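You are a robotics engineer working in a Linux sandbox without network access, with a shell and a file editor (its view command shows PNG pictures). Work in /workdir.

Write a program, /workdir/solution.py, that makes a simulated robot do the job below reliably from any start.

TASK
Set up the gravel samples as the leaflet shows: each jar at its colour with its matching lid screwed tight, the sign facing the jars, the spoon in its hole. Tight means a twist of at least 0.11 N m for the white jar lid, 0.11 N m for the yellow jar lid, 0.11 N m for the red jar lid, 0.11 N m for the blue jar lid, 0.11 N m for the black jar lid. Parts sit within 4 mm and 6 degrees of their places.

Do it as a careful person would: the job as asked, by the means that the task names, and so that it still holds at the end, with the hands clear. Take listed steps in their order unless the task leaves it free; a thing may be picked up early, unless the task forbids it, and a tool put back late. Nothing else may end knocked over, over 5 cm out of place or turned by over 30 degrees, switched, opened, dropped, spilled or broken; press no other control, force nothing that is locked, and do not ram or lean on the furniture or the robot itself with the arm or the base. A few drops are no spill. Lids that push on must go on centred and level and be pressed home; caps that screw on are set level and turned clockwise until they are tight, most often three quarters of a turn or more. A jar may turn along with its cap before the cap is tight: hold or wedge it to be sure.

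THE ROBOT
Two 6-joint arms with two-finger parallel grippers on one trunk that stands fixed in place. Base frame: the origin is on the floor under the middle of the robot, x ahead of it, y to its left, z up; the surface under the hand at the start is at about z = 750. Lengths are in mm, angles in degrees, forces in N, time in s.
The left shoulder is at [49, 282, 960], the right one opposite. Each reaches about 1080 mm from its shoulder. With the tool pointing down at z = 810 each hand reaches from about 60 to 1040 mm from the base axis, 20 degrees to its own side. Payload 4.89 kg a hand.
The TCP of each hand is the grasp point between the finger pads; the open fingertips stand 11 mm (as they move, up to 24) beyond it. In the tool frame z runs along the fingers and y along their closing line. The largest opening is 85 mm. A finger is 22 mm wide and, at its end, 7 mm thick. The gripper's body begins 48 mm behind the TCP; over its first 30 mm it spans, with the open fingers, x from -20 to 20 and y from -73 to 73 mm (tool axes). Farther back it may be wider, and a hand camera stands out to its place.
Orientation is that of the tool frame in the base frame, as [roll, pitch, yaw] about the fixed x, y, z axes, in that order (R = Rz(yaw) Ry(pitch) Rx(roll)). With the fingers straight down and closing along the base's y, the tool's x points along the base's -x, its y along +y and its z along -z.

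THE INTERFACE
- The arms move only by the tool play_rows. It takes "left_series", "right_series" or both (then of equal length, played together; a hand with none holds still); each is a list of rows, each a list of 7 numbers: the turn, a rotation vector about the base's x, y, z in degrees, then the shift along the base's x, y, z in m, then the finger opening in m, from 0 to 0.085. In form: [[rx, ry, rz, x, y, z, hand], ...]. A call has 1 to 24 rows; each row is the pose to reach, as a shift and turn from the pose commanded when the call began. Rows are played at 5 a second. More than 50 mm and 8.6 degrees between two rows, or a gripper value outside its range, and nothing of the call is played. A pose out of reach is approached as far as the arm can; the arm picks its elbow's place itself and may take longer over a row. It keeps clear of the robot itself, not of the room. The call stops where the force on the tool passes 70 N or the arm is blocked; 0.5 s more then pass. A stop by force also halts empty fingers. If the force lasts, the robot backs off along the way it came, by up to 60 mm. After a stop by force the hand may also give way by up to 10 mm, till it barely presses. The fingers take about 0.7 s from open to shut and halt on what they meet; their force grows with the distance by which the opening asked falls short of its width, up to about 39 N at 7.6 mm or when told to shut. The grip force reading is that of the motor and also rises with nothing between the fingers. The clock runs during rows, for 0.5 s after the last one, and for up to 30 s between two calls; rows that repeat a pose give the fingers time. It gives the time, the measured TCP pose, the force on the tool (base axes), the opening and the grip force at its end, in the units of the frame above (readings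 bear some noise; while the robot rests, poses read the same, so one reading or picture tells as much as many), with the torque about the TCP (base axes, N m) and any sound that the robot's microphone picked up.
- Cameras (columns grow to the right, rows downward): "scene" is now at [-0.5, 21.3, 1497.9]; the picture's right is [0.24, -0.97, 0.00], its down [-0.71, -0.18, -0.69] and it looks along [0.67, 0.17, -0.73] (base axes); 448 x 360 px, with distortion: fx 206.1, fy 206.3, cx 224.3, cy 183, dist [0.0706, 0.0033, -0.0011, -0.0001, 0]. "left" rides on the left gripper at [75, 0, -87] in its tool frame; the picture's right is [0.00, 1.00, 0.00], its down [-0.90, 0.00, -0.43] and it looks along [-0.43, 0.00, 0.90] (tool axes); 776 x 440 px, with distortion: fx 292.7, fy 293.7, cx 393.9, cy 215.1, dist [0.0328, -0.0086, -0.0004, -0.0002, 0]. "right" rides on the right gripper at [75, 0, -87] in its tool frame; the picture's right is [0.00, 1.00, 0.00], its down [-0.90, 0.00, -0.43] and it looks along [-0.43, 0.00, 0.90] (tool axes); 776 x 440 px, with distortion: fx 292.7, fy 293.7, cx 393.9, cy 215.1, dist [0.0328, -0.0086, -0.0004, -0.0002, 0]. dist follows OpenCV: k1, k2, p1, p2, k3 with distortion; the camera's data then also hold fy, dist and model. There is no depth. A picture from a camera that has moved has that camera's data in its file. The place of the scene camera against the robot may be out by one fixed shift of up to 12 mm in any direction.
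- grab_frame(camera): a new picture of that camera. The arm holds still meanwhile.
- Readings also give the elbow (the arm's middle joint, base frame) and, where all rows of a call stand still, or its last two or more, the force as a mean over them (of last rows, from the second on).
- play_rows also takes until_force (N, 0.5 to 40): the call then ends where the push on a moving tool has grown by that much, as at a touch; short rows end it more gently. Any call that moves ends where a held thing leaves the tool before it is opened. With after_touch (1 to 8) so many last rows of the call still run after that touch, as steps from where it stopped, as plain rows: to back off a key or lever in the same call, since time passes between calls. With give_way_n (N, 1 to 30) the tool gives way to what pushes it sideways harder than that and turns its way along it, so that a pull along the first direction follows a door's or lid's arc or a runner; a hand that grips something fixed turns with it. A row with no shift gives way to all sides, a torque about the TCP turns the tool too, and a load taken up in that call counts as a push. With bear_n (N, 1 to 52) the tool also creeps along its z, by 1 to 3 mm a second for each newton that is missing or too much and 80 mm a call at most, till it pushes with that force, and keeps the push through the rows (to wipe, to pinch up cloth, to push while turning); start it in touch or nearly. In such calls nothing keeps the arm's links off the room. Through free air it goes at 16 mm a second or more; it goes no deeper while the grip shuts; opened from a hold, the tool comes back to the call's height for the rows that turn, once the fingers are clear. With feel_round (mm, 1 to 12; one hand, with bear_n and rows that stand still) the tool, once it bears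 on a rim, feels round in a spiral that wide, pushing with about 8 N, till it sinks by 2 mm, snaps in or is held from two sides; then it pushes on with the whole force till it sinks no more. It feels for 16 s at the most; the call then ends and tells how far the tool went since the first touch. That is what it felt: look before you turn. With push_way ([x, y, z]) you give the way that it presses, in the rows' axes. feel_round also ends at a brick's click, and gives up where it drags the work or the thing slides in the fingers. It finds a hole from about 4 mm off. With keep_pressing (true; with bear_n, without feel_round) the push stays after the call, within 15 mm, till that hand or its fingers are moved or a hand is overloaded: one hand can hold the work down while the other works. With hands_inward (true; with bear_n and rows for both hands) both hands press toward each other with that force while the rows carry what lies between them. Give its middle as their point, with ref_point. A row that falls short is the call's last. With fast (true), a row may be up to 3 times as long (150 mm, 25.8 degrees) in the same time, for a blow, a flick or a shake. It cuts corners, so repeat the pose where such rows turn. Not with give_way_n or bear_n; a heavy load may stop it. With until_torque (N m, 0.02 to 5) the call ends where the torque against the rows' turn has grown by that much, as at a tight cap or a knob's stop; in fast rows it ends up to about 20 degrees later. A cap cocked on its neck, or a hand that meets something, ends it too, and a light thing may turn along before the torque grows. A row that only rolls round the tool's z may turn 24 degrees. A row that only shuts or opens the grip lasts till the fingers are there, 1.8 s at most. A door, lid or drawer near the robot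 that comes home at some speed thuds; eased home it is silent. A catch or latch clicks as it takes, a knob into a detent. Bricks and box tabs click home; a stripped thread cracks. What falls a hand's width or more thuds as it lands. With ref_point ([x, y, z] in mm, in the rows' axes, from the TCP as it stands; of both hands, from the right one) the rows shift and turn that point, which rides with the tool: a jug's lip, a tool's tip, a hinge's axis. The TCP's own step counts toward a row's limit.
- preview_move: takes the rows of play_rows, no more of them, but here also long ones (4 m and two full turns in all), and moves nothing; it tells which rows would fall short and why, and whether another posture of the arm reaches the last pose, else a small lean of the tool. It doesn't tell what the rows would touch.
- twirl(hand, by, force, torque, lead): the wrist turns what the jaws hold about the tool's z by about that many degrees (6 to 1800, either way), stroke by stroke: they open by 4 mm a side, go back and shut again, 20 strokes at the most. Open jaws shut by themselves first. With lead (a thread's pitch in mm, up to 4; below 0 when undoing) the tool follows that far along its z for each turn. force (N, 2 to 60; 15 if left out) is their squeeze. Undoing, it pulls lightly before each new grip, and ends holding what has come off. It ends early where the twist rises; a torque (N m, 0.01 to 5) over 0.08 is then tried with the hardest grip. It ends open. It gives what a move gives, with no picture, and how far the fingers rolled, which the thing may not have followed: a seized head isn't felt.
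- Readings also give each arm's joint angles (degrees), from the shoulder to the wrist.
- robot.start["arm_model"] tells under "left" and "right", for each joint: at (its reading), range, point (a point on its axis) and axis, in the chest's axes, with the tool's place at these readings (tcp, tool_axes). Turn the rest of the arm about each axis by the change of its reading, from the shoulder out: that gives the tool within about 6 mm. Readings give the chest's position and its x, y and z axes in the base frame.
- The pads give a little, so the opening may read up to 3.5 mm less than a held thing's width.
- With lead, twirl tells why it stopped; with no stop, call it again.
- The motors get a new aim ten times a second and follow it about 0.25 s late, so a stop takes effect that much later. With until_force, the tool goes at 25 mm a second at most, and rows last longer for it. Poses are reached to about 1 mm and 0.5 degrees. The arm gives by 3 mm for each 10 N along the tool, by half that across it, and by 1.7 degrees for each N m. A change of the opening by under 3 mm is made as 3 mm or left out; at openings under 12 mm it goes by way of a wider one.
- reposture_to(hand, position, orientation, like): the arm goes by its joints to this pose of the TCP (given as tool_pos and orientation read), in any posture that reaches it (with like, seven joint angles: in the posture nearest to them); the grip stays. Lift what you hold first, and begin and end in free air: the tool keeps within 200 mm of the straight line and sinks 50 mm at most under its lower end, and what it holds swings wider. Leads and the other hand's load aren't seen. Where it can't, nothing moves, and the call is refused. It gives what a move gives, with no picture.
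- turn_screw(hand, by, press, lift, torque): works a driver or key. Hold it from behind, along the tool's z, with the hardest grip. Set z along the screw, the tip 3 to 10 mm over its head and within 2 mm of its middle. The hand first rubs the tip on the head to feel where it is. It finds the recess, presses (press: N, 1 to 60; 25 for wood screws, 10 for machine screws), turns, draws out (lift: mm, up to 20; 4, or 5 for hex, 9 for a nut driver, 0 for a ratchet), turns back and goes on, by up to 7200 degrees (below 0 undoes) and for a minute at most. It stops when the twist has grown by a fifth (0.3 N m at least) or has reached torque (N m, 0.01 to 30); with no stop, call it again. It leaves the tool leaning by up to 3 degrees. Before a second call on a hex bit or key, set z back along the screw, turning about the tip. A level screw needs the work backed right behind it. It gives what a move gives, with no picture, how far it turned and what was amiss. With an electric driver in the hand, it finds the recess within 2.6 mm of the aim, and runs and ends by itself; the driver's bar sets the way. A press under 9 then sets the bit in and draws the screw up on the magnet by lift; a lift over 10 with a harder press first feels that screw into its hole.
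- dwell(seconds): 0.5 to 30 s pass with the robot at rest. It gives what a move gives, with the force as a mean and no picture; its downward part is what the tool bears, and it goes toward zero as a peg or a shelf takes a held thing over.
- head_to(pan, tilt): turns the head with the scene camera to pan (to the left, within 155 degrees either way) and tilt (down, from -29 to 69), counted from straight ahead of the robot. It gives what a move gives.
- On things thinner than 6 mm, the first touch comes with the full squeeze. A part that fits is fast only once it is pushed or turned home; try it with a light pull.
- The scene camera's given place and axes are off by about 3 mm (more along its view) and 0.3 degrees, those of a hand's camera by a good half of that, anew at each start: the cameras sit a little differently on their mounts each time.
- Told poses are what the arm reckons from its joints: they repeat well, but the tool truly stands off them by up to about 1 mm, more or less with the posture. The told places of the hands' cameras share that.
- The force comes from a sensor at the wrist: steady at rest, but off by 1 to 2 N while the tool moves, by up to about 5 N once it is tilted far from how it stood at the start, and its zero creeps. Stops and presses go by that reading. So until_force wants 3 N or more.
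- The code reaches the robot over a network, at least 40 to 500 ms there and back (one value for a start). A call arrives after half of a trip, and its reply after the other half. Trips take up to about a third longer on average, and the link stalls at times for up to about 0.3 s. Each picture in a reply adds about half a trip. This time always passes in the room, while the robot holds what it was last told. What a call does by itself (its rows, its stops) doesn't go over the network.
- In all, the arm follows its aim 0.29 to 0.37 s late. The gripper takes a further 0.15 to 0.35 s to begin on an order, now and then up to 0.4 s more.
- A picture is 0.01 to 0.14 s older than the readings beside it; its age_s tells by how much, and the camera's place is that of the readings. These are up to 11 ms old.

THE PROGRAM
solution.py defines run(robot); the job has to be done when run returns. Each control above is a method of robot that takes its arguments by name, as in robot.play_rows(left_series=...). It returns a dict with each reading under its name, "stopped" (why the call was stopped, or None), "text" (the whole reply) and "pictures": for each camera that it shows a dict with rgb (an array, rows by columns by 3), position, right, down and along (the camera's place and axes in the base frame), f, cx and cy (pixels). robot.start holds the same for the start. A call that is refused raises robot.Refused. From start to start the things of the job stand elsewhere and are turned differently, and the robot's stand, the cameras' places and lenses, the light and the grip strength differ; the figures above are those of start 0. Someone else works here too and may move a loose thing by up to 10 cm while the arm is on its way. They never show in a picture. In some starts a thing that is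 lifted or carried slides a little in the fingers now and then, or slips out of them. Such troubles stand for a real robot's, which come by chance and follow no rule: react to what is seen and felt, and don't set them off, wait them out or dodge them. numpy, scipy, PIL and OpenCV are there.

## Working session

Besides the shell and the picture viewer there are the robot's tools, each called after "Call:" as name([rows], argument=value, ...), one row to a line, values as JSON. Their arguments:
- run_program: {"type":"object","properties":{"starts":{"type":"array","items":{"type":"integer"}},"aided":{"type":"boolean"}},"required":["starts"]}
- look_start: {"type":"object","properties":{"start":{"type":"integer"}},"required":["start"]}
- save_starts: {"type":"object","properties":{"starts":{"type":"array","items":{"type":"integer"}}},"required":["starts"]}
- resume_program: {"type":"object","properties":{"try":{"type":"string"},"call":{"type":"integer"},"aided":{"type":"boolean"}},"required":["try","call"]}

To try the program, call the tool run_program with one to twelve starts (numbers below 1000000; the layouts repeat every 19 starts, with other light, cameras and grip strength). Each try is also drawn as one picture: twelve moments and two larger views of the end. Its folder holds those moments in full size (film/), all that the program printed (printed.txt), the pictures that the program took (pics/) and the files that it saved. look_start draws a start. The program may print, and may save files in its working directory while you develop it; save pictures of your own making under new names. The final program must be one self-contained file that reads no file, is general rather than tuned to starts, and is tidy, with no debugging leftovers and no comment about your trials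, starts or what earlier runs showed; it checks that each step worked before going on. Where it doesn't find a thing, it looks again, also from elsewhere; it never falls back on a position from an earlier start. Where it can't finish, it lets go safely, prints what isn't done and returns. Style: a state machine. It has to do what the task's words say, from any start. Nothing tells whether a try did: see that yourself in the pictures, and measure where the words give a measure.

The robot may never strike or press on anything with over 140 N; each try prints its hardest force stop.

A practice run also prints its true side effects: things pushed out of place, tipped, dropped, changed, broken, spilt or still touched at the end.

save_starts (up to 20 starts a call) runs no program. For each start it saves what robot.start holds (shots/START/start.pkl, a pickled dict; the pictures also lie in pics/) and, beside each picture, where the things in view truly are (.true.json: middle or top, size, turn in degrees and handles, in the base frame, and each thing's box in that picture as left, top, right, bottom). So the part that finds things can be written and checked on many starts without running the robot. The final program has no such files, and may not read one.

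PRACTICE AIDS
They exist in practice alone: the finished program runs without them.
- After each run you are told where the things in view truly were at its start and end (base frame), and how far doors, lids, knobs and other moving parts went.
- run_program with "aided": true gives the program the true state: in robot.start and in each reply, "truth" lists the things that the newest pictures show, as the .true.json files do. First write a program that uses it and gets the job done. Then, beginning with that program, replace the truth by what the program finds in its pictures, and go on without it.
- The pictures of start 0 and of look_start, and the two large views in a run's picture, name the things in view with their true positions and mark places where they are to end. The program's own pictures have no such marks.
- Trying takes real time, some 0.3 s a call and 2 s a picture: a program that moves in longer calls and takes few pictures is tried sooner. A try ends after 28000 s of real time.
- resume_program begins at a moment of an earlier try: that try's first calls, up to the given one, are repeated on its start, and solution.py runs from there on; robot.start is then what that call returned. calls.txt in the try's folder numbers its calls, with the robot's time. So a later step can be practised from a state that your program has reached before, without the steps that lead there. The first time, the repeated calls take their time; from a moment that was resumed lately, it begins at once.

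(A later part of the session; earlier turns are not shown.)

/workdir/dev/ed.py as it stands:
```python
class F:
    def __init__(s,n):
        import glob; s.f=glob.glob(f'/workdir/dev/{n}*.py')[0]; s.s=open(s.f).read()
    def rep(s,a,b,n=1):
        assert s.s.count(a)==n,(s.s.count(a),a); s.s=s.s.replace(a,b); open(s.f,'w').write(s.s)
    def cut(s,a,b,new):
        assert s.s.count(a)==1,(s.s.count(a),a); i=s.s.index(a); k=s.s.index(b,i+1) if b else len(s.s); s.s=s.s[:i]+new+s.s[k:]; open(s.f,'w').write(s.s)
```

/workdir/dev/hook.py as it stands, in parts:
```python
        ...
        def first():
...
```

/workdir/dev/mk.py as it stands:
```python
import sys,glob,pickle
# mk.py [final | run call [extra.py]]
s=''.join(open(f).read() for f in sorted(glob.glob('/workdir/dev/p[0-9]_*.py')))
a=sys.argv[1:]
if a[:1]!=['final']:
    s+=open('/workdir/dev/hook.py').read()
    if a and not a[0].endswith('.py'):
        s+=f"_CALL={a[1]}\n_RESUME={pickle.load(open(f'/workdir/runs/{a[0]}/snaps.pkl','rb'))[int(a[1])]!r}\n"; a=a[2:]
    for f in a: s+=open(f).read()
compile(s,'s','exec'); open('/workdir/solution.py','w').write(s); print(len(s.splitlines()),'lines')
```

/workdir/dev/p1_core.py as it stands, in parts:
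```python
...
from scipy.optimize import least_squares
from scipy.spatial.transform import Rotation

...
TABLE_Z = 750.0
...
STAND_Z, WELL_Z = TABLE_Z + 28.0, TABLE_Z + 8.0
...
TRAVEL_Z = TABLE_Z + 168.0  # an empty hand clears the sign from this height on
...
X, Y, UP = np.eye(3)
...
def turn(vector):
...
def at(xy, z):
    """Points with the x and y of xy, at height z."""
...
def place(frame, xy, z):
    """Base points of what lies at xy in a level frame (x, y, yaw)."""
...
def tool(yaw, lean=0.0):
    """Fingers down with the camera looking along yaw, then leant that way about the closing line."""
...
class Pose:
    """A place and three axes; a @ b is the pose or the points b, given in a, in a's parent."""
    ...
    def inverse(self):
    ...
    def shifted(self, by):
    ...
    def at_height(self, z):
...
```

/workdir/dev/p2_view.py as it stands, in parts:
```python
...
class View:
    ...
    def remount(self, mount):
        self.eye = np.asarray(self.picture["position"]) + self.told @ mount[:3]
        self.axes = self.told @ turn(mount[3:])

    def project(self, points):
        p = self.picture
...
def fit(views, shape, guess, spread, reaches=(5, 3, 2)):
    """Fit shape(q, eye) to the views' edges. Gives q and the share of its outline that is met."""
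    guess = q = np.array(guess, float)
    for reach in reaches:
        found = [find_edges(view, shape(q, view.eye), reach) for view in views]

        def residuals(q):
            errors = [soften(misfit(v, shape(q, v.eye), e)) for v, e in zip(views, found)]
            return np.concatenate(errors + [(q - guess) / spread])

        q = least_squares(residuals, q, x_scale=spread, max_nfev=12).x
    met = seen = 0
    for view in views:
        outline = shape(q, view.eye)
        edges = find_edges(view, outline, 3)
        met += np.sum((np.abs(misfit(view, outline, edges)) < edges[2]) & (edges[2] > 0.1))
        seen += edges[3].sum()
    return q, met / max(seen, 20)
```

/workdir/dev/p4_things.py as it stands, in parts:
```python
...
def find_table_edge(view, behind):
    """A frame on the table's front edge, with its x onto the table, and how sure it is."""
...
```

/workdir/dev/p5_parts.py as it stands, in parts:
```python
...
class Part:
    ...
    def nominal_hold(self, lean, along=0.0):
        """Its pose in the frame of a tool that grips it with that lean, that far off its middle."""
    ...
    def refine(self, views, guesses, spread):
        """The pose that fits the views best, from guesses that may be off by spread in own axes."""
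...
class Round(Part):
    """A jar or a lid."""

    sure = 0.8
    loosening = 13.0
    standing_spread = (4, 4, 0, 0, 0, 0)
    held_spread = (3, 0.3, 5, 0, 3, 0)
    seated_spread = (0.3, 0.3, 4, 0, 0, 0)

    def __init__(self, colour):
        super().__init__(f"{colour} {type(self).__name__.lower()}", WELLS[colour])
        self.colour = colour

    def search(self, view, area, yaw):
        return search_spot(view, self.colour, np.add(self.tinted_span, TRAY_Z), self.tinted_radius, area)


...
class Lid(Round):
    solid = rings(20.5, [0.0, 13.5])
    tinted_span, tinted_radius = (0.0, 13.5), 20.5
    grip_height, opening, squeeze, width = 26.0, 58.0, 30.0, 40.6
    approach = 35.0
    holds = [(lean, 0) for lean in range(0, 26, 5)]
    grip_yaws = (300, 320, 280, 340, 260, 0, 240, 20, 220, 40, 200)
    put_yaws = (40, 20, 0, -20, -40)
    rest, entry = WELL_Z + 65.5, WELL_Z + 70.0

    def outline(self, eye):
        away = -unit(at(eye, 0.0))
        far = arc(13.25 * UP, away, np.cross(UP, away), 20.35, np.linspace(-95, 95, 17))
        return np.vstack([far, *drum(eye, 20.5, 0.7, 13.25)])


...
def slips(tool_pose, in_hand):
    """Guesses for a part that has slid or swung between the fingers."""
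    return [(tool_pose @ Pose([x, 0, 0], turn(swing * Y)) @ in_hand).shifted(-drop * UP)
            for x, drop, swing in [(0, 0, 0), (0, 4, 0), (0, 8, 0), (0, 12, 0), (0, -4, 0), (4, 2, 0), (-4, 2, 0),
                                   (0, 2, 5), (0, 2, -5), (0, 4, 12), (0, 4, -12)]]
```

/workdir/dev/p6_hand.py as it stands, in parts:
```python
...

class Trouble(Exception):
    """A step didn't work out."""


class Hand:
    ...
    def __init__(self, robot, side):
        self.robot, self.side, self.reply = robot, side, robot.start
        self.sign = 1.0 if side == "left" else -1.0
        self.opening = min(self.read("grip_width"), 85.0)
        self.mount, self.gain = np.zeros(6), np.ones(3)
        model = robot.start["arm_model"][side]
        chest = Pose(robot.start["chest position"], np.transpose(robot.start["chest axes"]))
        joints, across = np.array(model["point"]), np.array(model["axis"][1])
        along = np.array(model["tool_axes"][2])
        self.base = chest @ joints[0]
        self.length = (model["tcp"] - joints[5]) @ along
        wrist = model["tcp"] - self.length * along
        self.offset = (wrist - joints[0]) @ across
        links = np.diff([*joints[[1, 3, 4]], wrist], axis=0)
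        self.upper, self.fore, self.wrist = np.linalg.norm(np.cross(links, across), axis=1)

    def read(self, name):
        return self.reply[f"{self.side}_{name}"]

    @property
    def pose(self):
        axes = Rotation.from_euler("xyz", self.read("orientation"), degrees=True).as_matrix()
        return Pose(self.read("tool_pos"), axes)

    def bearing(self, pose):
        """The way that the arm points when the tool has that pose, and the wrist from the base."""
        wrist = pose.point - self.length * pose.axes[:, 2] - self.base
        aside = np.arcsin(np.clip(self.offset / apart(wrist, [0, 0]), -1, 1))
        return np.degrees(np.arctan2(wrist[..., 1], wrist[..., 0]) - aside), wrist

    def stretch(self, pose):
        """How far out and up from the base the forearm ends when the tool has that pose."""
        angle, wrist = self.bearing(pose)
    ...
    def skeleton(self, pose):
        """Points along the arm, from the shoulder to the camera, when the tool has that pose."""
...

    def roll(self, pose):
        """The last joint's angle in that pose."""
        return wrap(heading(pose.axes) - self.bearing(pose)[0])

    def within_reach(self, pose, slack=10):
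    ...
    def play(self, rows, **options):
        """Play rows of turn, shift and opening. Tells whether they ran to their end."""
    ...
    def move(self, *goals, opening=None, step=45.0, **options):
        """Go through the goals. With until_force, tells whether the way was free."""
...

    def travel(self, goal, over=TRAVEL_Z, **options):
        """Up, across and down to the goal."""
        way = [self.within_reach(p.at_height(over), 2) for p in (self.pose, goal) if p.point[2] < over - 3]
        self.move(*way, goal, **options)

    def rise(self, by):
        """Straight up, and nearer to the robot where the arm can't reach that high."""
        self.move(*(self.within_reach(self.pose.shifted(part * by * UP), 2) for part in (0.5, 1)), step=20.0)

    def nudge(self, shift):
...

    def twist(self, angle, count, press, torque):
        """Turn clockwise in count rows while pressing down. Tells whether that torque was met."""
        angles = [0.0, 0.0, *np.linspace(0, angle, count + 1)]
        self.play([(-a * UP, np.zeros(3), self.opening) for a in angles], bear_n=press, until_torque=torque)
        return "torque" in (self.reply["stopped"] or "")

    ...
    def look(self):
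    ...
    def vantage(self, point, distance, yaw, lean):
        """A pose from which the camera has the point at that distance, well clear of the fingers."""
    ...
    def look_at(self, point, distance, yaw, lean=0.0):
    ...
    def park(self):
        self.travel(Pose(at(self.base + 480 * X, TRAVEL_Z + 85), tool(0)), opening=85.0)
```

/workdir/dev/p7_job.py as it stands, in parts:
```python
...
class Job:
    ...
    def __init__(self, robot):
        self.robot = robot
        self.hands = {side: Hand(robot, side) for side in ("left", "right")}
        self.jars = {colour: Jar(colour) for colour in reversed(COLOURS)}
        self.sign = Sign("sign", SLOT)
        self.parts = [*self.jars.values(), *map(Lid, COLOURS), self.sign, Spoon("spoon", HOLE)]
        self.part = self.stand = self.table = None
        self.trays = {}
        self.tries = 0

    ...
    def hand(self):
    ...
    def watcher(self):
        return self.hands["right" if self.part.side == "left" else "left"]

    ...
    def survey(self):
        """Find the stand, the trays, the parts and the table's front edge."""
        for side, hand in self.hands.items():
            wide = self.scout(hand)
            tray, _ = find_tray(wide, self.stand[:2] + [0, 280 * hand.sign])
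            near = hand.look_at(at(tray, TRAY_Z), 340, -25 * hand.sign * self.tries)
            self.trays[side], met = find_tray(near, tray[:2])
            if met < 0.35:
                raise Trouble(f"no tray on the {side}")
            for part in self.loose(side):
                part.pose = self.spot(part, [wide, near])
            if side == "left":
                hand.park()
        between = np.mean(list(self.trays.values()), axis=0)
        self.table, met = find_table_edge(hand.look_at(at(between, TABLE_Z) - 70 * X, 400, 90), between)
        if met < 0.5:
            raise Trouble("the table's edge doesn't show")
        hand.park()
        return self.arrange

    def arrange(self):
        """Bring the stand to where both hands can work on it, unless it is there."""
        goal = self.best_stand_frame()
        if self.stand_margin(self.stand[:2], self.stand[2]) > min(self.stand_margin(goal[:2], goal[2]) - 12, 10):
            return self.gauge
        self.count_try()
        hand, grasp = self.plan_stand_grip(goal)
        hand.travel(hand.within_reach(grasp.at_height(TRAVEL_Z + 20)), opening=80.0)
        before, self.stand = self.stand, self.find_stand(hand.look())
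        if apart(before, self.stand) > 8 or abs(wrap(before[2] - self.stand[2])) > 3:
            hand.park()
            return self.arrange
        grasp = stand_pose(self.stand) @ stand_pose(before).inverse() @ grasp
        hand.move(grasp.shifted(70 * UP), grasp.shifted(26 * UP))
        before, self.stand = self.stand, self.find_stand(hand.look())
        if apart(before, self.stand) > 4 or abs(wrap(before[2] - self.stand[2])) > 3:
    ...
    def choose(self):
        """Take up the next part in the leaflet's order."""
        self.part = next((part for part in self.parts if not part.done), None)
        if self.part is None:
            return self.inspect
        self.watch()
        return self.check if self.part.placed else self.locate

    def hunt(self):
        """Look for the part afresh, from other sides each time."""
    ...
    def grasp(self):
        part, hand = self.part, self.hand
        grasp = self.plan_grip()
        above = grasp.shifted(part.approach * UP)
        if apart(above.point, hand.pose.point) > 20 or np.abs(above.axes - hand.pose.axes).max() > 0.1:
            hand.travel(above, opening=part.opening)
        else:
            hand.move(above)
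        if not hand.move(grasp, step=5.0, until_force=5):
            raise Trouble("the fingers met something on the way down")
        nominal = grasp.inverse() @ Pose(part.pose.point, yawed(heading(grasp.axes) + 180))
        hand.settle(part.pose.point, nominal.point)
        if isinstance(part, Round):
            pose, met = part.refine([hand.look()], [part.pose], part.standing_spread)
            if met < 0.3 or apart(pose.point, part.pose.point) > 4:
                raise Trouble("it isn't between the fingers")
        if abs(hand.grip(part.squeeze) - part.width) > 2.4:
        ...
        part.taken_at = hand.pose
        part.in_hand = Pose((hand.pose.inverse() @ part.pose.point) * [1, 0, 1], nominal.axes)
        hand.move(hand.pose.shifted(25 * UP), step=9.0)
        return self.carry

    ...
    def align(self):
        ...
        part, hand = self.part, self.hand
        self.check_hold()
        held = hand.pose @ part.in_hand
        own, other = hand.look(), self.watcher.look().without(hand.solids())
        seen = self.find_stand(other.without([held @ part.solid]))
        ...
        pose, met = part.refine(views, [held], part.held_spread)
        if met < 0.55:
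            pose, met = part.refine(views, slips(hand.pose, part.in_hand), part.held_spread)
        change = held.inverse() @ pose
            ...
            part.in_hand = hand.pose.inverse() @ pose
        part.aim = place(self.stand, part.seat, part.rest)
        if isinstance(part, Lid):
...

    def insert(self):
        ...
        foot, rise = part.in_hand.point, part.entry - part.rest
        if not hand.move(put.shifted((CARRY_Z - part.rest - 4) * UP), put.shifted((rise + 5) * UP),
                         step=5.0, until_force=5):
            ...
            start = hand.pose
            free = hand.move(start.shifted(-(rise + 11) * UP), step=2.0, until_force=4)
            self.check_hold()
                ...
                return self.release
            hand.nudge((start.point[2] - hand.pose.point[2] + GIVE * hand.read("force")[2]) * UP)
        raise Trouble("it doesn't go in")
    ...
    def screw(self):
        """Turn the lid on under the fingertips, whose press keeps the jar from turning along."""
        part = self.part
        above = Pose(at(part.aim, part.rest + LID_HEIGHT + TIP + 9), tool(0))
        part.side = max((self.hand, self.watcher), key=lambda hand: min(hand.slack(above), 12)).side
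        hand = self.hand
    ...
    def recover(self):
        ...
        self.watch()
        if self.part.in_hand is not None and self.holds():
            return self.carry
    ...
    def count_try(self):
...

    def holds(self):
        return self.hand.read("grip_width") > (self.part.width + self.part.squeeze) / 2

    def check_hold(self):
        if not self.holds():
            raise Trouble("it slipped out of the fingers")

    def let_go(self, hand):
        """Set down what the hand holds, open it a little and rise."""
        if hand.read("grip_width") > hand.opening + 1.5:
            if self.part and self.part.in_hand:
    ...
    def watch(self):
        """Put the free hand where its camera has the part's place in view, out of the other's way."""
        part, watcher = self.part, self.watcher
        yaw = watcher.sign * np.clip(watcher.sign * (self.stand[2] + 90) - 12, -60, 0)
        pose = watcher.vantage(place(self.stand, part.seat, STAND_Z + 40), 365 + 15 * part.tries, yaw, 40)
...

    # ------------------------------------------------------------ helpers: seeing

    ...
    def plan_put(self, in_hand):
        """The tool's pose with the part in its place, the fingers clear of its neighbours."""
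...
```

```bash
cd /workdir; cat > /tmp/e.py <<'E'
exec(open('/workdir/dev/ed.py').read())
g=F('p1'); g.rep("from scipy.spatial.transform","from scipy.spatial.distance import cdist\nfrom scipy.spatial.transform")
g=F('p2')
g.rep('''        self.axes = self.told @ turn(mount[3:])
''','''        self.axes = self.told @ turn(mount[3:])
        self.slop = 1.0 if mount.any() else 2.5  # pixels by which an edge may miss
''')
g.rep("< edges[2]) & (edges[2] > 0.1))","< view.slop * edges[2]) & (edges[2] > 0.1))")
g=F('p5')
g.rep("held_spread = (3, 0.3, 5, 0, 3, 0)","held_spread = (2, 1, 5, 0, 0.15, 0)")
g.rep("= 26.0, 58.0, 30.0, 40.6","= 24.5, 58.0, 30.0, 40.6")
g.rep("[(0, 0, 0), (0, 4, 0), (0, 8, 0), (0, 12, 0), (0, -4, 0), (4, 2, 0), (-4, 2, 0),","[(0, 4, 0), (0, 8, 0), (0, 12, 0), (0, 16, 0), (0, -4, 0), (4, 2, 0), (-4, 2, 0),")
g.rep("(0, 2, 5), (0, 2, -5), (0, 4, 12), (0, 4, -12)]]","(0, 2, 4), (0, 2, -4), (0, 3, 8), (0, 3, -8), (0, 4, 13), (0, 4, -13)]]")
g=F('p6')
g.rep('''class Trouble(Exception):''','''GIRTHS = np.tile([100, 100, 85, 65, 60, 60, 40], 10)  # the room that a skeleton's points need


class Trouble(Exception):''')
g.rep('''        self.mount, self.gain = np.zeros(6), np.ones(3)
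''','''        self.mount, self.gain = np.zeros(6), np.ones(3)
        self.bias = 0.0  # how far along y its camera sees the middle between the fingers
        self.other = None
''')
g.rep('''    def roll(self, pose):''','''    def gap(self, poses, other_pose):
        """The least spare room between this arm in any of the poses and the other arm."""
        other = self.other.skeleton(other_pose)
        return min((cdist(self.skeleton(p), other) - GIRTHS - GIRTHS[:, None]).min() for p in poses)

    def roll(self, pose):''')
g.rep('''    @property
    def pose(self):''','''    @property
    def laden(self):
        return self.read("grip_width") > self.opening + 1.4

    @property
    def pose(self):''')
g.cut('    def travel(self','    def rise','''    def way_to(self, goal, over=TRAVEL_Z):
        """Up, across and down to the goal."""
        low = [pose for pose in (self.pose, goal) if pose.point[2] < over - 3]
        return [*(self.within_reach(pose.at_height(over), 2) for pose in low), goal]

    def travel(self, goal, over=TRAVEL_Z, **options):
        """Go to the goal; an idle other hand makes way first."""
        if self.gap(self.between(self.pose, goal, 60.0), self.other.pose) < 5 and not self.other.laden:
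            self.other.park()
        self.move(*self.way_to(goal, over), **options)

''')
g.rep("        self.travel(Pose(at(self.base + 480 * X, TRAVEL_Z + 85), tool(0)), opening=85.0)","        self.move(*self.way_to(Pose(at(self.base + 480 * X, TRAVEL_Z + 85), tool(0))), opening=85.0)")
g.rep('''    def twist(self''','''    def feel_in(self):
        """Feel round on a rim till the held part sinks in."""
        self.play([(np.zeros(3), np.zeros(3), self.opening)] * 3, bear_n=8, feel_round=4)

    def twist(self''')
f=F('p7')
f.rep('''        self.jars = {''','''        self.hands["left"].other, self.hands["right"].other = self.hands["right"], self.hands["left"]
        self.jars = {''')
f.rep('''        return self.hands["right" if self.part.side == "left" else "left"]''','''        return self.hand.other''')
f.cut('''        between = np.mean(list(self.trays''','''        hand.park()
        return self.arrange

    def arrange''','''        if self.table is None:
            between = np.mean(list(self.trays.values()), axis=0)
            table, met = find_table_edge(hand.look_at(at(between, TABLE_Z) - 70 * X, 400, 90), between)
            if met < 0.5:
                raise Trouble("the table's edge doesn't show")
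            self.table = table
''')
f.rep('''        self.check_hold()
        held = hand.pose @ part.in_hand
''','''        self.watch()
        self.check_hold()
        held = hand.pose @ part.in_hand
''')
f.rep('''            self.count_try()
            self.watch()
            return self.carry''','''            self.count_try()
            return self.carry''')
f.cut('''        if met < 0.55:
            pose, met = part.refine(views, slips''','''        part.aim = place(''','''        if met < part.sure:
            slid, slid_met = part.refine(views, slips(hand.pose, part.in_hand), part.held_spread)
            if slid_met > met + 0.15:
                pose, met = slid, slid_met
        if met > 0.4:
            part.in_hand = hand.pose.inverse() @ pose
            hand.bias += 0.6 * (part.in_hand.point[1] - hand.bias)
''')
f.rep("part.pose.point) * [1, 0, 1], nominal.axes)","part.pose.point) * [1, 0, 1] + hand.bias * Y, nominal.axes)")
f.rep("put.shifted((rise + 5) * UP),","put.shifted((rise + 13) * UP),")
f.cut('''            free = hand.move(start.shifted(-(rise + 11)''','''            hand.nudge((start.point[2]''','''            hand.move(start.shifted(-(rise + 19) * UP), step=2.0, until_force=4)
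            if isinstance(part, Jar) and not self.sunk():
                hand.feel_in()
            self.check_hold()
            if self.sunk():
                return self.release
''')
f.rep('''    def holds(self):
        return self.hand.read("grip_width") > (self.part.width + self.part.squeeze) / 2

    def check_hold(self):
        if not self.holds():
''','''    def sunk(self):
        """Whether the held part's foot is well below the rim of its place."""
        part = self.part
        return part.entry - (self.hand.pose @ part.in_hand.point)[2] > min(0.55 * (part.entry - part.rest), 5)

    def check_hold(self):
        if not self.hand.laden:
''')
f.rep("and self.holds():","and self.hand.laden:")
f.rep('''        if hand.read("grip_width") > hand.opening + 1.5:''','''        if hand.laden:''')
f.rep('''        self.watch()
        if self.part.in_hand is not None and''','''        self.watcher.park()
        if self.part.in_hand is not None and''')
f.rep('''        part = self.part
        view = self.watcher.look()''','''        part = self.part
        self.watch()
        view = self.watcher.look()''')
f.cut('''        part, watcher = self.part, self.watcher
        yaw =''','''    # ------------------------------------------------------------ helpers: seeing''','''        part, hand, watcher = self.part, self.hand, self.watcher
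        put = self.plan_put(part.in_hand or part.nominal_hold(0))
        poses = [put.shifted(rise * UP) for rise in (0, 50, 100)]
        if isinstance(part, Lid):
            poses += [Pose(put.point, tool(yaw)) for yaw in range(0, 360, 45)]
        if part.pose and not part.placed:
            poses += hand.between(poses[2], Pose(at(part.pose.point, TRAVEL_Z - 60), put.axes), 100.0)
        facing = np.clip(watcher.sign * (self.stand[2] + 90) - 12, -60, 0)
        options = []
        for aside in (0, 12, 24, 36):
            for back in (0, 20, 40, 70):
                post = watcher.vantage(place(self.stand, part.seat, STAND_Z + 40), 365 + back,
                                       watcher.sign * (facing - aside), 40)
                options.append((min(hand.gap(poses, post), 20 + 10 * part.tries) - 0.3 * aside - 0.2 * back, post))
        post = max(options, key=lambda option: option[0])[1]
        if np.linalg.norm(post.point - watcher.pose.point) > 12:
            watcher.travel(post, opening=85.0)

''')
E
python3 /tmp/e.py && python3 dev/mk.py
```

```text
1445 lines
```

Call:
run_program(starts=[5,7,8,9,10,11,12,13], aided=true)

```text
start 5: the program ran to its end; ended at 851 s after 381 calls; force stops 0; side effects: none; picture: runs/019_start5/film.png
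truly, at the start (base frame, mm): wooden sample stand middle [782.0, -16.0, 764.0], turned 153.0 degrees; white gravel jar middle [815.0, 192.0, 789.0], turned -90.0 degrees; yellow gravel jar middle [692.0, 328.0, 789.0], turned -90.0 degrees; red gravel jar middle [754.0, 260.0, 789.0], turned -90.0 degrees; blue gravel jar middle [691.0, 192.0, 789.0], turned -90.0 degrees; black gravel jar middle [816.0, 328.0, 789.0], turned -90.0 degrees; gravel sign middle [846.0, -267.0, 816.0], turned -90.0 degrees; green sample spoon middle [839.0, -369.0, 806.0], turned -90.0 degrees; white jar lid middle [696.0, -286.0, 761.0], turned -90.0 degrees; yellow jar lid middle [696.0, -354.0, 761.0], turned -90.0 degrees; red jar lid middle [764.0, -321.0, 761.0], turned -90.0 degrees; blue jar lid middle [764.0, -246.0, 761.0], turned -90.0 degrees; black jar lid middle [697.0, -218.0, 761.0], turned -90.0 degrees; lid tray middle [764.0, -286.0, 760.0], turned -90.0 degrees; jar tray middle [754.0, 260.0, 756.0], turned -90.0 degrees; tare key middle [944.0, -415.0, 777.0], slid to -0.0 (shut 0.0, open 2.0)
truly, at the end (base frame, mm): wooden sample stand middle [671.0, -35.0, 764.0], turned -90.0 degrees; white gravel jar middle [667.0, 62.0, 793.0], turned -96.0 degrees; yellow gravel jar middle [666.0, 14.0, 793.0], turned -95.0 degrees; red gravel jar middle [666.0, -35.0, 793.0], turned -89.0 degrees; blue gravel jar middle [666.0, -83.0, 793.0], turned -91.0 degrees; black gravel jar middle [666.0, -130.0, 793.0], turned -87.0 degrees; gravel sign middle [703.0, -34.0, 820.0], turned -90.0 degrees; green sample spoon middle [703.0, -144.0, 810.0], turned -90.0 degrees; white jar lid middle [667.0, 62.0, 825.0], turned -170.0 degrees; yellow jar lid middle [666.0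, 14.0, 825.0], turned -175.0 degrees; red jar lid middle [666.0, -35.0, 825.0], turned -170.0 degrees; blue jar lid middle [666.0, -83.0, 825.0], turned -171.0 degrees; black jar lid middle [666.0, -130.0, 825.0], turned 172.0 degrees; lid tray middle [764.0, -286.0, 760.0], turned -90.0 degrees; jar tray middle [754.0, 260.0, 756.0], turned -90.0 degrees
truly, parts that move: tare key slides from 0 (shut) to 2 (open) mm: -0 at the start, -0 to -0 on the way, -0 at the end; on/off key slides from 0 (shut) to 2 (open) mm: -0 at the start, -0 to -0 on the way, -0 at the end; tape roll turns from 0 (shut) to 360 (open) degrees: 0 at the start, 0 to 0 on the way, 0 at the end
insert (spoon): it doesn't go in
All parts are in place.
t 850.6 calls 381 cpu 38

start 7: the program ran to its end; ended at 656 s after 348 calls; force stops 0; side effects: none; picture: runs/019_start7/film.png
truly, at the start (base frame, mm): wooden sample stand middle [776.0, 114.0, 764.0], turned 29.0 degrees; white gravel jar middle [834.0, 319.0, 789.0], turned -101.0 degrees; yellow gravel jar middle [737.0, 476.0, 789.0], turned -101.0 degrees; red gravel jar middle [786.0, 398.0, 789.0], turned -101.0 degrees; blue gravel jar middle [712.0, 342.0, 789.0], turned -101.0 degrees; black gravel jar middle [859.0, 453.0, 789.0], turned -101.0 degrees; gravel sign middle [851.0, -100.0, 816.0], turned -90.0 degrees; green sample spoon middle [845.0, -202.0, 806.0], turned -90.0 degrees; white jar lid middle [702.0, -120.0, 761.0], turned -90.0 degrees; yellow jar lid middle [702.0, -188.0, 761.0], turned -90.0 degrees; red jar lid middle [770.0, -155.0, 761.0], turned -90.0 degrees; blue jar lid middle [770.0, -80.0, 761.0], turned -90.0 degrees; black jar lid middle [702.0, -52.0, 761.0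], turned -90.0 degrees; jar tray middle [786.0, 398.0, 756.0], turned -101.0 degrees; lid tray middle [770.0, -120.0, 760.0], turned -90.0 degrees; gravel sample leaflet middle [1060.0, 255.0, 883.0], turned -90.0 degrees
truly, at the end (base frame, mm): wooden sample stand middle [670.0, 134.0, 764.0], turned -91.0 degrees; white gravel jar middle [665.0, 231.0, 793.0], turned -93.0 degrees; yellow gravel jar middle [666.0, 183.0, 793.0], turned -90.0 degrees; red gravel jar middle [665.0, 135.0, 793.0], turned -98.0 degrees; blue gravel jar middle [665.0, 87.0, 793.0], turned -99.0 degrees; black gravel jar middle [664.0, 39.0, 793.0], turned -88.0 degrees; gravel sign middle [702.0, 134.0, 820.0], turned -91.0 degrees; green sample spoon middle [701.0, 26.0, 810.0], turned -91.0 degrees; white jar lid middle [665.0, 231.0, 825.0], turned -174.0 degrees; yellow jar lid middle [666.0, 183.0, 825.0], turned -169.0 degrees; red jar lid middle [665.0, 135.0, 825.0], turned -179.0 degrees; blue jar lid middle [665.0, 87.0, 825.0], turned -179.0 degrees; black jar lid middle [664.0, 39.0, 825.0], turned 167.0 degrees; jar tray middle [786.0, 398.0, 756.0], turned -101.0 degrees
truly, parts that move: on/off key slides from 0 (shut) to 2 (open) mm: -0 at the start, -0 to -0 on the way, -0 at the end; tare key slides from 0 (shut) to 2 (open) mm: -0 at the start, -0 to -0 on the way, -0 at the end; tape roll turns from 0 (shut) to 360 (open) degrees: 0 at the start, 0 to 0 on the way, 0 at the end; right near flap turns from 90 (shut) to 0 (open) degrees: 0.1 at the start, 0.1 to 0.1 on the way, 0.1 at the end
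All parts are in place.
t 656.0 calls 348 cpu 35

start 8: the program ran to its end; ended at 953 s after 369 calls; force stops 0; side effects: none; picture: runs/019_start8/film.png
truly, at the start (base frame, mm): wooden sample stand middle [788.0, 151.0, 764.0], turned -68.0 degrees; white gravel jar middle [832.0, 350.0, 789.0], turned -88.0 degrees; yellow gravel jar middle [704.0, 483.0, 789.0], turned -88.0 degrees; red gravel jar middle [768.0, 417.0, 789.0], turned -88.0 degrees; blue gravel jar middle [708.0, 347.0, 789.0], turned -88.0 degrees; black gravel jar middle [828.0, 486.0, 789.0], turned -88.0 degrees; gravel sign middle [844.0, -103.0, 816.0], turned -92.0 degrees; green sample spoon middle [834.0, -205.0, 806.0], turned -92.0 degrees; white jar lid middle [694.0, -117.0, 761.0], turned -92.0 degrees; yellow jar lid middle [691.0, -185.0, 761.0], turned -92.0 degrees; red jar lid middle [760.0, -155.0, 761.0], turned -92.0 degrees; blue jar lid middle [763.0, -80.0, 761.0], turned -92.0 degrees; black jar lid middle [696.0, -49.0, 761.0], turned -92.0 degrees; lid tray middle [762.0, -120.0, 760.0], turned -92.0 degrees; tare key middle [944.0, -265.0, 777.0], slid to -0.0 (shut 0.0, open 2.0); on/off key middle [953.0, -237.0, 777.0], slid to -0.0 (shut 0.0, open 2.0)
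truly, at the end (base frame, mm): wooden sample stand middle [670.0, 138.0, 764.0], turned -91.0 degrees; white gravel jar middle [667.0, 235.0, 793.0], turned -77.0 degrees; yellow gravel jar middle [666.0, 187.0, 793.0], turned -91.0 degrees; red gravel jar middle [665.0, 139.0, 793.0], turned -96.0 degrees; blue gravel jar middle [665.0, 91.0, 793.0], turned -94.0 degrees; black gravel jar middle [664.0, 42.0, 793.0], turned -89.0 degrees; gravel sign middle [702.0, 139.0, 820.0], turned -91.0 degrees; green sample spoon middle [701.0, 30.0, 810.0], turned -91.0 degrees; white jar lid middle [667.0, 235.0, 825.0], turned -167.0 degrees; yellow jar lid middle [666.0, 187.0, 825.0], turned -173.0 degrees; red jar lid middle [665.0, 139.0, 825.0], turned -177.0 degrees; blue jar lid middle [665.0, 91.0, 825.0], turned -172.0 degrees; black jar lid middle [664.0, 42.0, 825.0], turned 171.0 degrees; jar tray middle [768.0, 417.0, 756.0], turned -88.0 degrees
truly, parts that move: tare key slides from 0 (shut) to 2 (open) mm: -0 at the start, -0 to -0 on the way, -0 at the end; on/off key slides from 0 (shut) to 2 (open) mm: -0 at the start, -0 to -0 on the way, -0 at the end
insert (white jar): it doesn't go in
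All parts are in place.
t 952.9 calls 369 cpu 38

start 9: the program ran to its end; ended at 783 s after 346 calls; force stops 0; side effects: none; picture: runs/019_start9/film.png
truly, at the start (base frame, mm): wooden sample stand middle [874.0, 100.0, 764.0], turned -133.0 degrees; white gravel jar middle [929.0, 305.0, 789.0], turned -85.0 degrees; yellow gravel jar middle [794.0, 430.0, 789.0], turned -85.0 degrees; red gravel jar middle [861.0, 368.0, 789.0], turned -85.0 degrees; blue gravel jar middle [805.0, 295.0, 789.0], turned -85.0 degrees; black gravel jar middle [917.0, 441.0, 789.0], turned -85.0 degrees; gravel sign middle [901.0, -150.0, 816.0], turned -90.0 degrees; green sample spoon middle [895.0, -252.0, 806.0], turned -90.0 degrees; white jar lid middle [752.0, -170.0, 761.0], turned -90.0 degrees; yellow jar lid middle [752.0, -238.0, 761.0], turned -90.0 degrees; red jar lid middle [820.0, -205.0, 761.0], turned -90.0 degrees; blue jar lid middle [820.0, -130.0, 761.0], turned -90.0 degrees; black jar lid middle [752.0, -102.0, 761.0], turned -90.0 degrees; jar tray middle [861.0, 368.0, 756.0], turned -85.0 degrees; lid tray middle [820.0, -170.0, 760.0], turned -90.0 degrees; tare key middle [994.0, -315.0, 777.0], slid to -0.0 (shut 0.0, open 2.0)
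truly, at the end (base frame, mm): wooden sample stand middle [715.0, 82.0, 764.0], turned -90.0 degrees; white gravel jar middle [710.0, 178.0, 793.0], turned -93.0 degrees; yellow gravel jar middle [710.0, 131.0, 793.0], turned -93.0 degrees; red gravel jar middle [710.0, 82.0, 793.0], turned -87.0 degrees; blue gravel jar middle [710.0, 34.0, 793.0], turned -93.0 degrees; black gravel jar middle [710.0, -13.0, 793.0], turned -89.0 degrees; gravel sign middle [743.0, 83.0, 820.0], turned -90.0 degrees; green sample spoon middle [747.0, -26.0, 810.0], turned -91.0 degrees; white jar lid middle [710.0, 178.0, 825.0], turned -174.0 degrees; yellow jar lid middle [710.0, 131.0, 825.0], turned -172.0 degrees; red jar lid middle [710.0, 82.0, 825.0], turned -159.0 degrees; blue jar lid middle [710.0, 34.0, 825.0], turned -173.0 degrees; black jar lid middle [710.0, -13.0, 825.0], turned 171.0 degrees; jar tray middle [861.0, 368.0, 756.0], turned -85.0 degrees
truly, parts that move: tare key slides from 0 (shut) to 2 (open) mm: -0 at the start, -0 to -0 on the way, -0 at the end; on/off key slides from 0 (shut) to 2 (open) mm: -0 at the start, -0 to -0 on the way, -0 at the end
All parts are in place.
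t 782.5 calls 346 cpu 39

start 10: the program ran to its end; ended at 760 s after 365 calls; force stops 0; side effects: none; picture: runs/019_start10/film.png
truly, at the start (base frame, mm): wooden sample stand middle [833.0, 39.0, 764.0], turned 159.0 degrees; white gravel jar middle [928.0, 244.0, 789.0], turned -92.0 degrees; yellow gravel jar middle [808.0, 384.0, 789.0], turned -92.0 degrees; red gravel jar middle [868.0, 314.0, 789.0], turned -92.0 degrees; blue gravel jar middle [804.0, 248.0, 789.0], turned -92.0 degrees; black gravel jar middle [932.0, 380.0, 789.0], turned -92.0 degrees; gravel sign middle [895.0, -204.0, 816.0], turned -93.0 degrees; green sample spoon middle [884.0, -305.0, 806.0], turned -93.0 degrees; white jar lid middle [745.0, -216.0, 761.0], turned -93.0 degrees; yellow jar lid middle [742.0, -284.0, 761.0], turned -93.0 degrees; red jar lid middle [811.0, -255.0, 761.0], turned -93.0 degrees; blue jar lid middle [815.0, -180.0, 761.0], turned -93.0 degrees; black jar lid middle [749.0, -148.0, 761.0], turned -93.0 degrees; lid tray middle [813.0, -220.0, 760.0], turned -93.0 degrees
truly, at the end (base frame, mm): wooden sample stand middle [723.0, 34.0, 764.0], turned -90.0 degrees; white gravel jar middle [719.0, 130.0, 793.0], turned -94.0 degrees; yellow gravel jar middle [719.0, 83.0, 793.0], turned -93.0 degrees; red gravel jar middle [718.0, 33.0, 793.0], turned -91.0 degrees; blue gravel jar middle [718.0, -14.0, 793.0], turned -90.0 degrees; black gravel jar middle [718.0, -61.0, 793.0], turned -143.0 degrees; gravel sign middle [755.0, 35.0, 820.0], turned -90.0 degrees; green sample spoon middle [755.0, -74.0, 810.0], turned -91.0 degrees; white jar lid middle [719.0, 130.0, 825.0], turned -175.0 degrees; yellow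 jar lid middle [719.0, 83.0, 825.0], turned -174.0 degrees; red jar lid middle [718.0, 33.0, 825.0], turned -173.0 degrees; blue jar lid middle [718.0, -14.0, 825.0], turned -171.0 degrees; black jar lid middle [718.0, -61.0, 825.0], turned 117.0 degrees; lid tray middle [812.0, -219.0, 760.0], turned -93.0 degrees; jar tray middle [868.0, 314.0, 756.0], turned -92.0 degrees
truly, parts that move: on/off key slides from 0 (shut) to 2 (open) mm: -0 at the start, -0 to -0 on the way, -0 at the end; tare key slides from 0 (shut) to 2 (open) mm: -0 at the start, -0 to -0 on the way, -0 at the end; tape roll turns from 0 (shut) to 360 (open) degrees: 0 at the start, 0 to 0 on the way, 0 at the end
arrange (stand): it has moved
screw (black lid): the right hand was stopped: stopped in row 2 (right hand): the held thing left the tool; the commanded pose is now the measured one
All parts are in place.
t 760.4 calls 365 cpu 54

start 11: the program ran to its end; ended at 813 s after 361 calls; force stops 0; side effects: none; picture: runs/019_start11/film.png
truly, at the start (base frame, mm): wooden sample stand middle [849.0, 40.0, 764.0], turned -2.0 degrees; white gravel jar middle [902.0, 233.0, 789.0], turned -83.0 degrees; yellow gravel jar middle [763.0, 353.0, 789.0], turned -83.0 degrees; red gravel jar middle [832.0, 293.0, 789.0], turned -83.0 degrees; blue gravel jar middle [779.0, 218.0, 789.0], turned -83.0 degrees; black gravel jar middle [886.0, 368.0, 789.0], turned -83.0 degrees; gravel sign middle [889.0, -158.0, 816.0], turned -91.0 degrees; green sample spoon middle [880.0, -260.0, 806.0], turned -91.0 degrees; white jar lid middle [739.0, -175.0, 761.0], turned -91.0 degrees; yellow jar lid middle [738.0, -243.0, 761.0], turned -91.0 degrees; red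 jar lid middle [806.0, -211.0, 761.0], turned -91.0 degrees; blue jar lid middle [808.0, -136.0, 761.0], turned -91.0 degrees; black jar lid middle [740.0, -107.0, 761.0], turned -91.0 degrees; lid tray middle [807.0, -176.0, 760.0], turned -91.0 degrees; jar tray middle [832.0, 293.0, 756.0], turned -83.0 degrees
truly, at the end (base frame, mm): wooden sample stand middle [793.0, 62.0, 764.0], turned -138.0 degrees; white gravel jar middle [861.0, 130.0, 793.0], turned -131.0 degrees; yellow gravel jar middle [826.0, 98.0, 793.0], turned -146.0 degrees; red gravel jar middle [790.0, 66.0, 793.0], turned -135.0 degrees; blue gravel jar middle [754.0, 34.0, 793.0], turned -132.0 degrees; black gravel jar middle [718.0, 2.0, 793.0], turned -138.0 degrees; gravel sign middle [814.0, 39.0, 820.0], turned -138.0 degrees; green sample spoon middle [734.0, -34.0, 810.0], turned -138.0 degrees; white jar lid middle [861.0, 130.0, 825.0], turned 125.0 degrees; yellow jar lid middle [826.0, 98.0, 825.0], turned 139.0 degrees; red jar lid middle [790.0, 66.0, 825.0], turned 144.0 degrees; blue jar lid middle [754.0, 34.0, 825.0], turned 147.0 degrees; black jar lid middle [718.0, 2.0, 825.0], turned 117.0 degrees; jar tray middle [832.0, 293.0, 756.0], turned -83.0 degrees; lid tray middle [807.0, -176.0, 760.0], turned -91.0 degrees
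truly, parts that move: on/off key slides from 0 (shut) to 2 (open) mm: -0 at the start, -0 to -0 on the way, -0 at the end; tare key slides from 0 (shut) to 2 (open) mm: -0 at the start, -0 to -0 on the way, -0 at the end
screw (black lid): the right hand was stopped: stopped in row 2 (right hand): the held thing left the tool; the commanded pose is now the measured one
All parts are in place.
t 812.3 calls 361 cpu 38

start 12: the program ran to its end; ended at 689 s after 343 calls; force stops 0; side effects: none; picture: runs/019_start12/film.png
truly, at the start (base frame, mm): wooden sample stand middle [799.0, 6.0, 764.0], turned -25.0 degrees; white gravel jar middle [836.0, 167.0, 789.0], turned -88.0 degrees; yellow gravel jar middle [707.0, 299.0, 789.0], turned -88.0 degrees; red gravel jar middle [771.0, 233.0, 789.0], turned -88.0 degrees; blue gravel jar middle [712.0, 163.0, 789.0], turned -88.0 degrees; black gravel jar middle [831.0, 303.0, 789.0], turned -88.0 degrees; gravel sign middle [831.0, -262.0, 816.0], turned -88.0 degrees; green sample spoon middle [829.0, -364.0, 806.0], turned -88.0 degrees; white jar lid middle [682.0, -288.0, 761.0], turned -88.0 degrees; yellow jar lid middle [685.0, -356.0, 761.0], turned -88.0 degrees; red jar lid middle [752.0, -320.0, 761.0], turned -88.0 degrees; blue jar lid middle [749.0, -246.0, 761.0], turned -88.0 degrees; black jar lid middle [679.0, -220.0, 761.0], turned -88.0 degrees; lid tray middle [750.0, -286.0, 760.0], turned -88.0 degrees; jar tray middle [771.0, 233.0, 756.0], turned -88.0 degrees
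truly, at the end (base frame, mm): wooden sample stand middle [669.0, -37.0, 764.0], turned -91.0 degrees; white gravel jar middle [665.0, 59.0, 793.0], turned -88.0 degrees; yellow gravel jar middle [665.0, 10.0, 793.0], turned -90.0 degrees; red gravel jar middle [664.0, -38.0, 793.0], turned -98.0 degrees; blue gravel jar middle [664.0, -85.0, 793.0], turned -92.0 degrees; black gravel jar middle [663.0, -134.0, 793.0], turned -89.0 degrees; gravel sign middle [701.0, -37.0, 820.0], turned -91.0 degrees; green sample spoon middle [700.0, -146.0, 810.0], turned -91.0 degrees; white jar lid middle [665.0, 59.0, 825.0], turned -168.0 degrees; yellow jar lid middle [665.0, 10.0, 825.0], turned -174.0 degrees; red jar lid middle [664.0, -38.0, 825.0], turned -177.0 degrees; blue jar lid middle [664.0, -85.0, 825.0], turned -173.0 degrees; black jar lid middle [663.0, -134.0, 825.0], turned 171.0 degrees; lid tray middle [750.0, -286.0, 760.0], turned -87.0 degrees; jar tray middle [772.0, 233.0, 756.0], turned -88.0 degrees
truly, parts that move: on/off key slides from 0 (shut) to 2 (open) mm: -0 at the start, -0 to -0 on the way, -0 at the end; tare key slides from 0 (shut) to 2 (open) mm: -0 at the start, -0 to -0 on the way, -0 at the end; tape roll turns from 0 (shut) to 360 (open) degrees: 0 at the start, 0 to 0 on the way, 0 at the end
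All parts are in place.
t 688.9 calls 343 cpu 34

start 13: the program ran to its end; ended at 854 s after 383 calls; force stops 0; side effects: none; picture: runs/019_start13/film.png
truly, at the start (base frame, mm): wooden sample stand middle [842.0, 118.0, 764.0], turned 149.0 degrees; white gravel jar middle [877.0, 297.0, 789.0], turned -93.0 degrees; yellow gravel jar middle [762.0, 440.0, 789.0], turned -93.0 degrees; red gravel jar middle [819.0, 369.0, 789.0], turned -93.0 degrees; blue gravel jar middle [753.0, 305.0, 789.0], turned -93.0 degrees; black gravel jar middle [885.0, 433.0, 789.0], turned -93.0 degrees; gravel sign middle [895.0, -120.0, 816.0], turned -92.0 degrees; green sample spoon middle [884.0, -221.0, 806.0], turned -92.0 degrees; white jar lid middle [745.0, -133.0, 761.0], turned -92.0 degrees; yellow jar lid middle [742.0, -201.0, 761.0], turned -92.0 degrees; red jar lid middle [811.0, -171.0, 761.0], turned -92.0 degrees; blue jar lid middle [814.0, -96.0, 761.0], turned -92.0 degrees; black jar lid middle [748.0, -66.0, 761.0], turned -92.0 degrees; jar tray middle [819.0, 369.0, 756.0], turned -93.0 degrees; lid tray middle [813.0, -136.0, 760.0], turned -92.0 degrees; tare key middle [994.0, -315.0, 777.0], slid to -0.0 (shut 0.0, open 2.0)
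truly, at the end (base frame, mm): wooden sample stand middle [721.0, 119.0, 764.0], turned -90.0 degrees; white gravel jar middle [716.0, 215.0, 793.0], turned -90.0 degrees; yellow gravel jar middle [716.0, 167.0, 793.0], turned -82.0 degrees; red gravel jar middle [716.0, 119.0, 793.0], turned -88.0 degrees; blue gravel jar middle [716.0, 72.0, 793.0], turned -93.0 degrees; black gravel jar middle [716.0, 22.0, 793.0], turned -92.0 degrees; gravel sign middle [752.0, 119.0, 820.0], turned -90.0 degrees; green sample spoon middle [753.0, 11.0, 810.0], turned -90.0 degrees; white jar lid middle [716.0, 215.0, 825.0], turned 150.0 degrees; yellow jar lid middle [716.0, 167.0, 825.0], turned -167.0 degrees; red jar lid middle [716.0, 119.0, 825.0], turned -168.0 degrees; blue jar lid middle [716.0, 72.0, 825.0], turned -169.0 degrees; black jar lid middle [716.0, 22.0, 825.0], turned 169.0 degrees; jar tray middle [819.0, 369.0, 756.0], turned -93.0 degrees
truly, parts that move: tare key slides from 0 (shut) to 2 (open) mm: -0 at the start, -0 to -0 on the way, -0 at the end; on/off key slides from 0 (shut) to 2 (open) mm: -0 at the start, -0 to -0 on the way, -0 at the end; tape roll turns from 0 (shut) to 360 (open) degrees: 0 at the start, 0 to 0 on the way, 0 at the end
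arrange (stand): it has moved
insert (sign): it doesn't go in
All parts are in place.
t 854.1 calls 383 cpu 66
```

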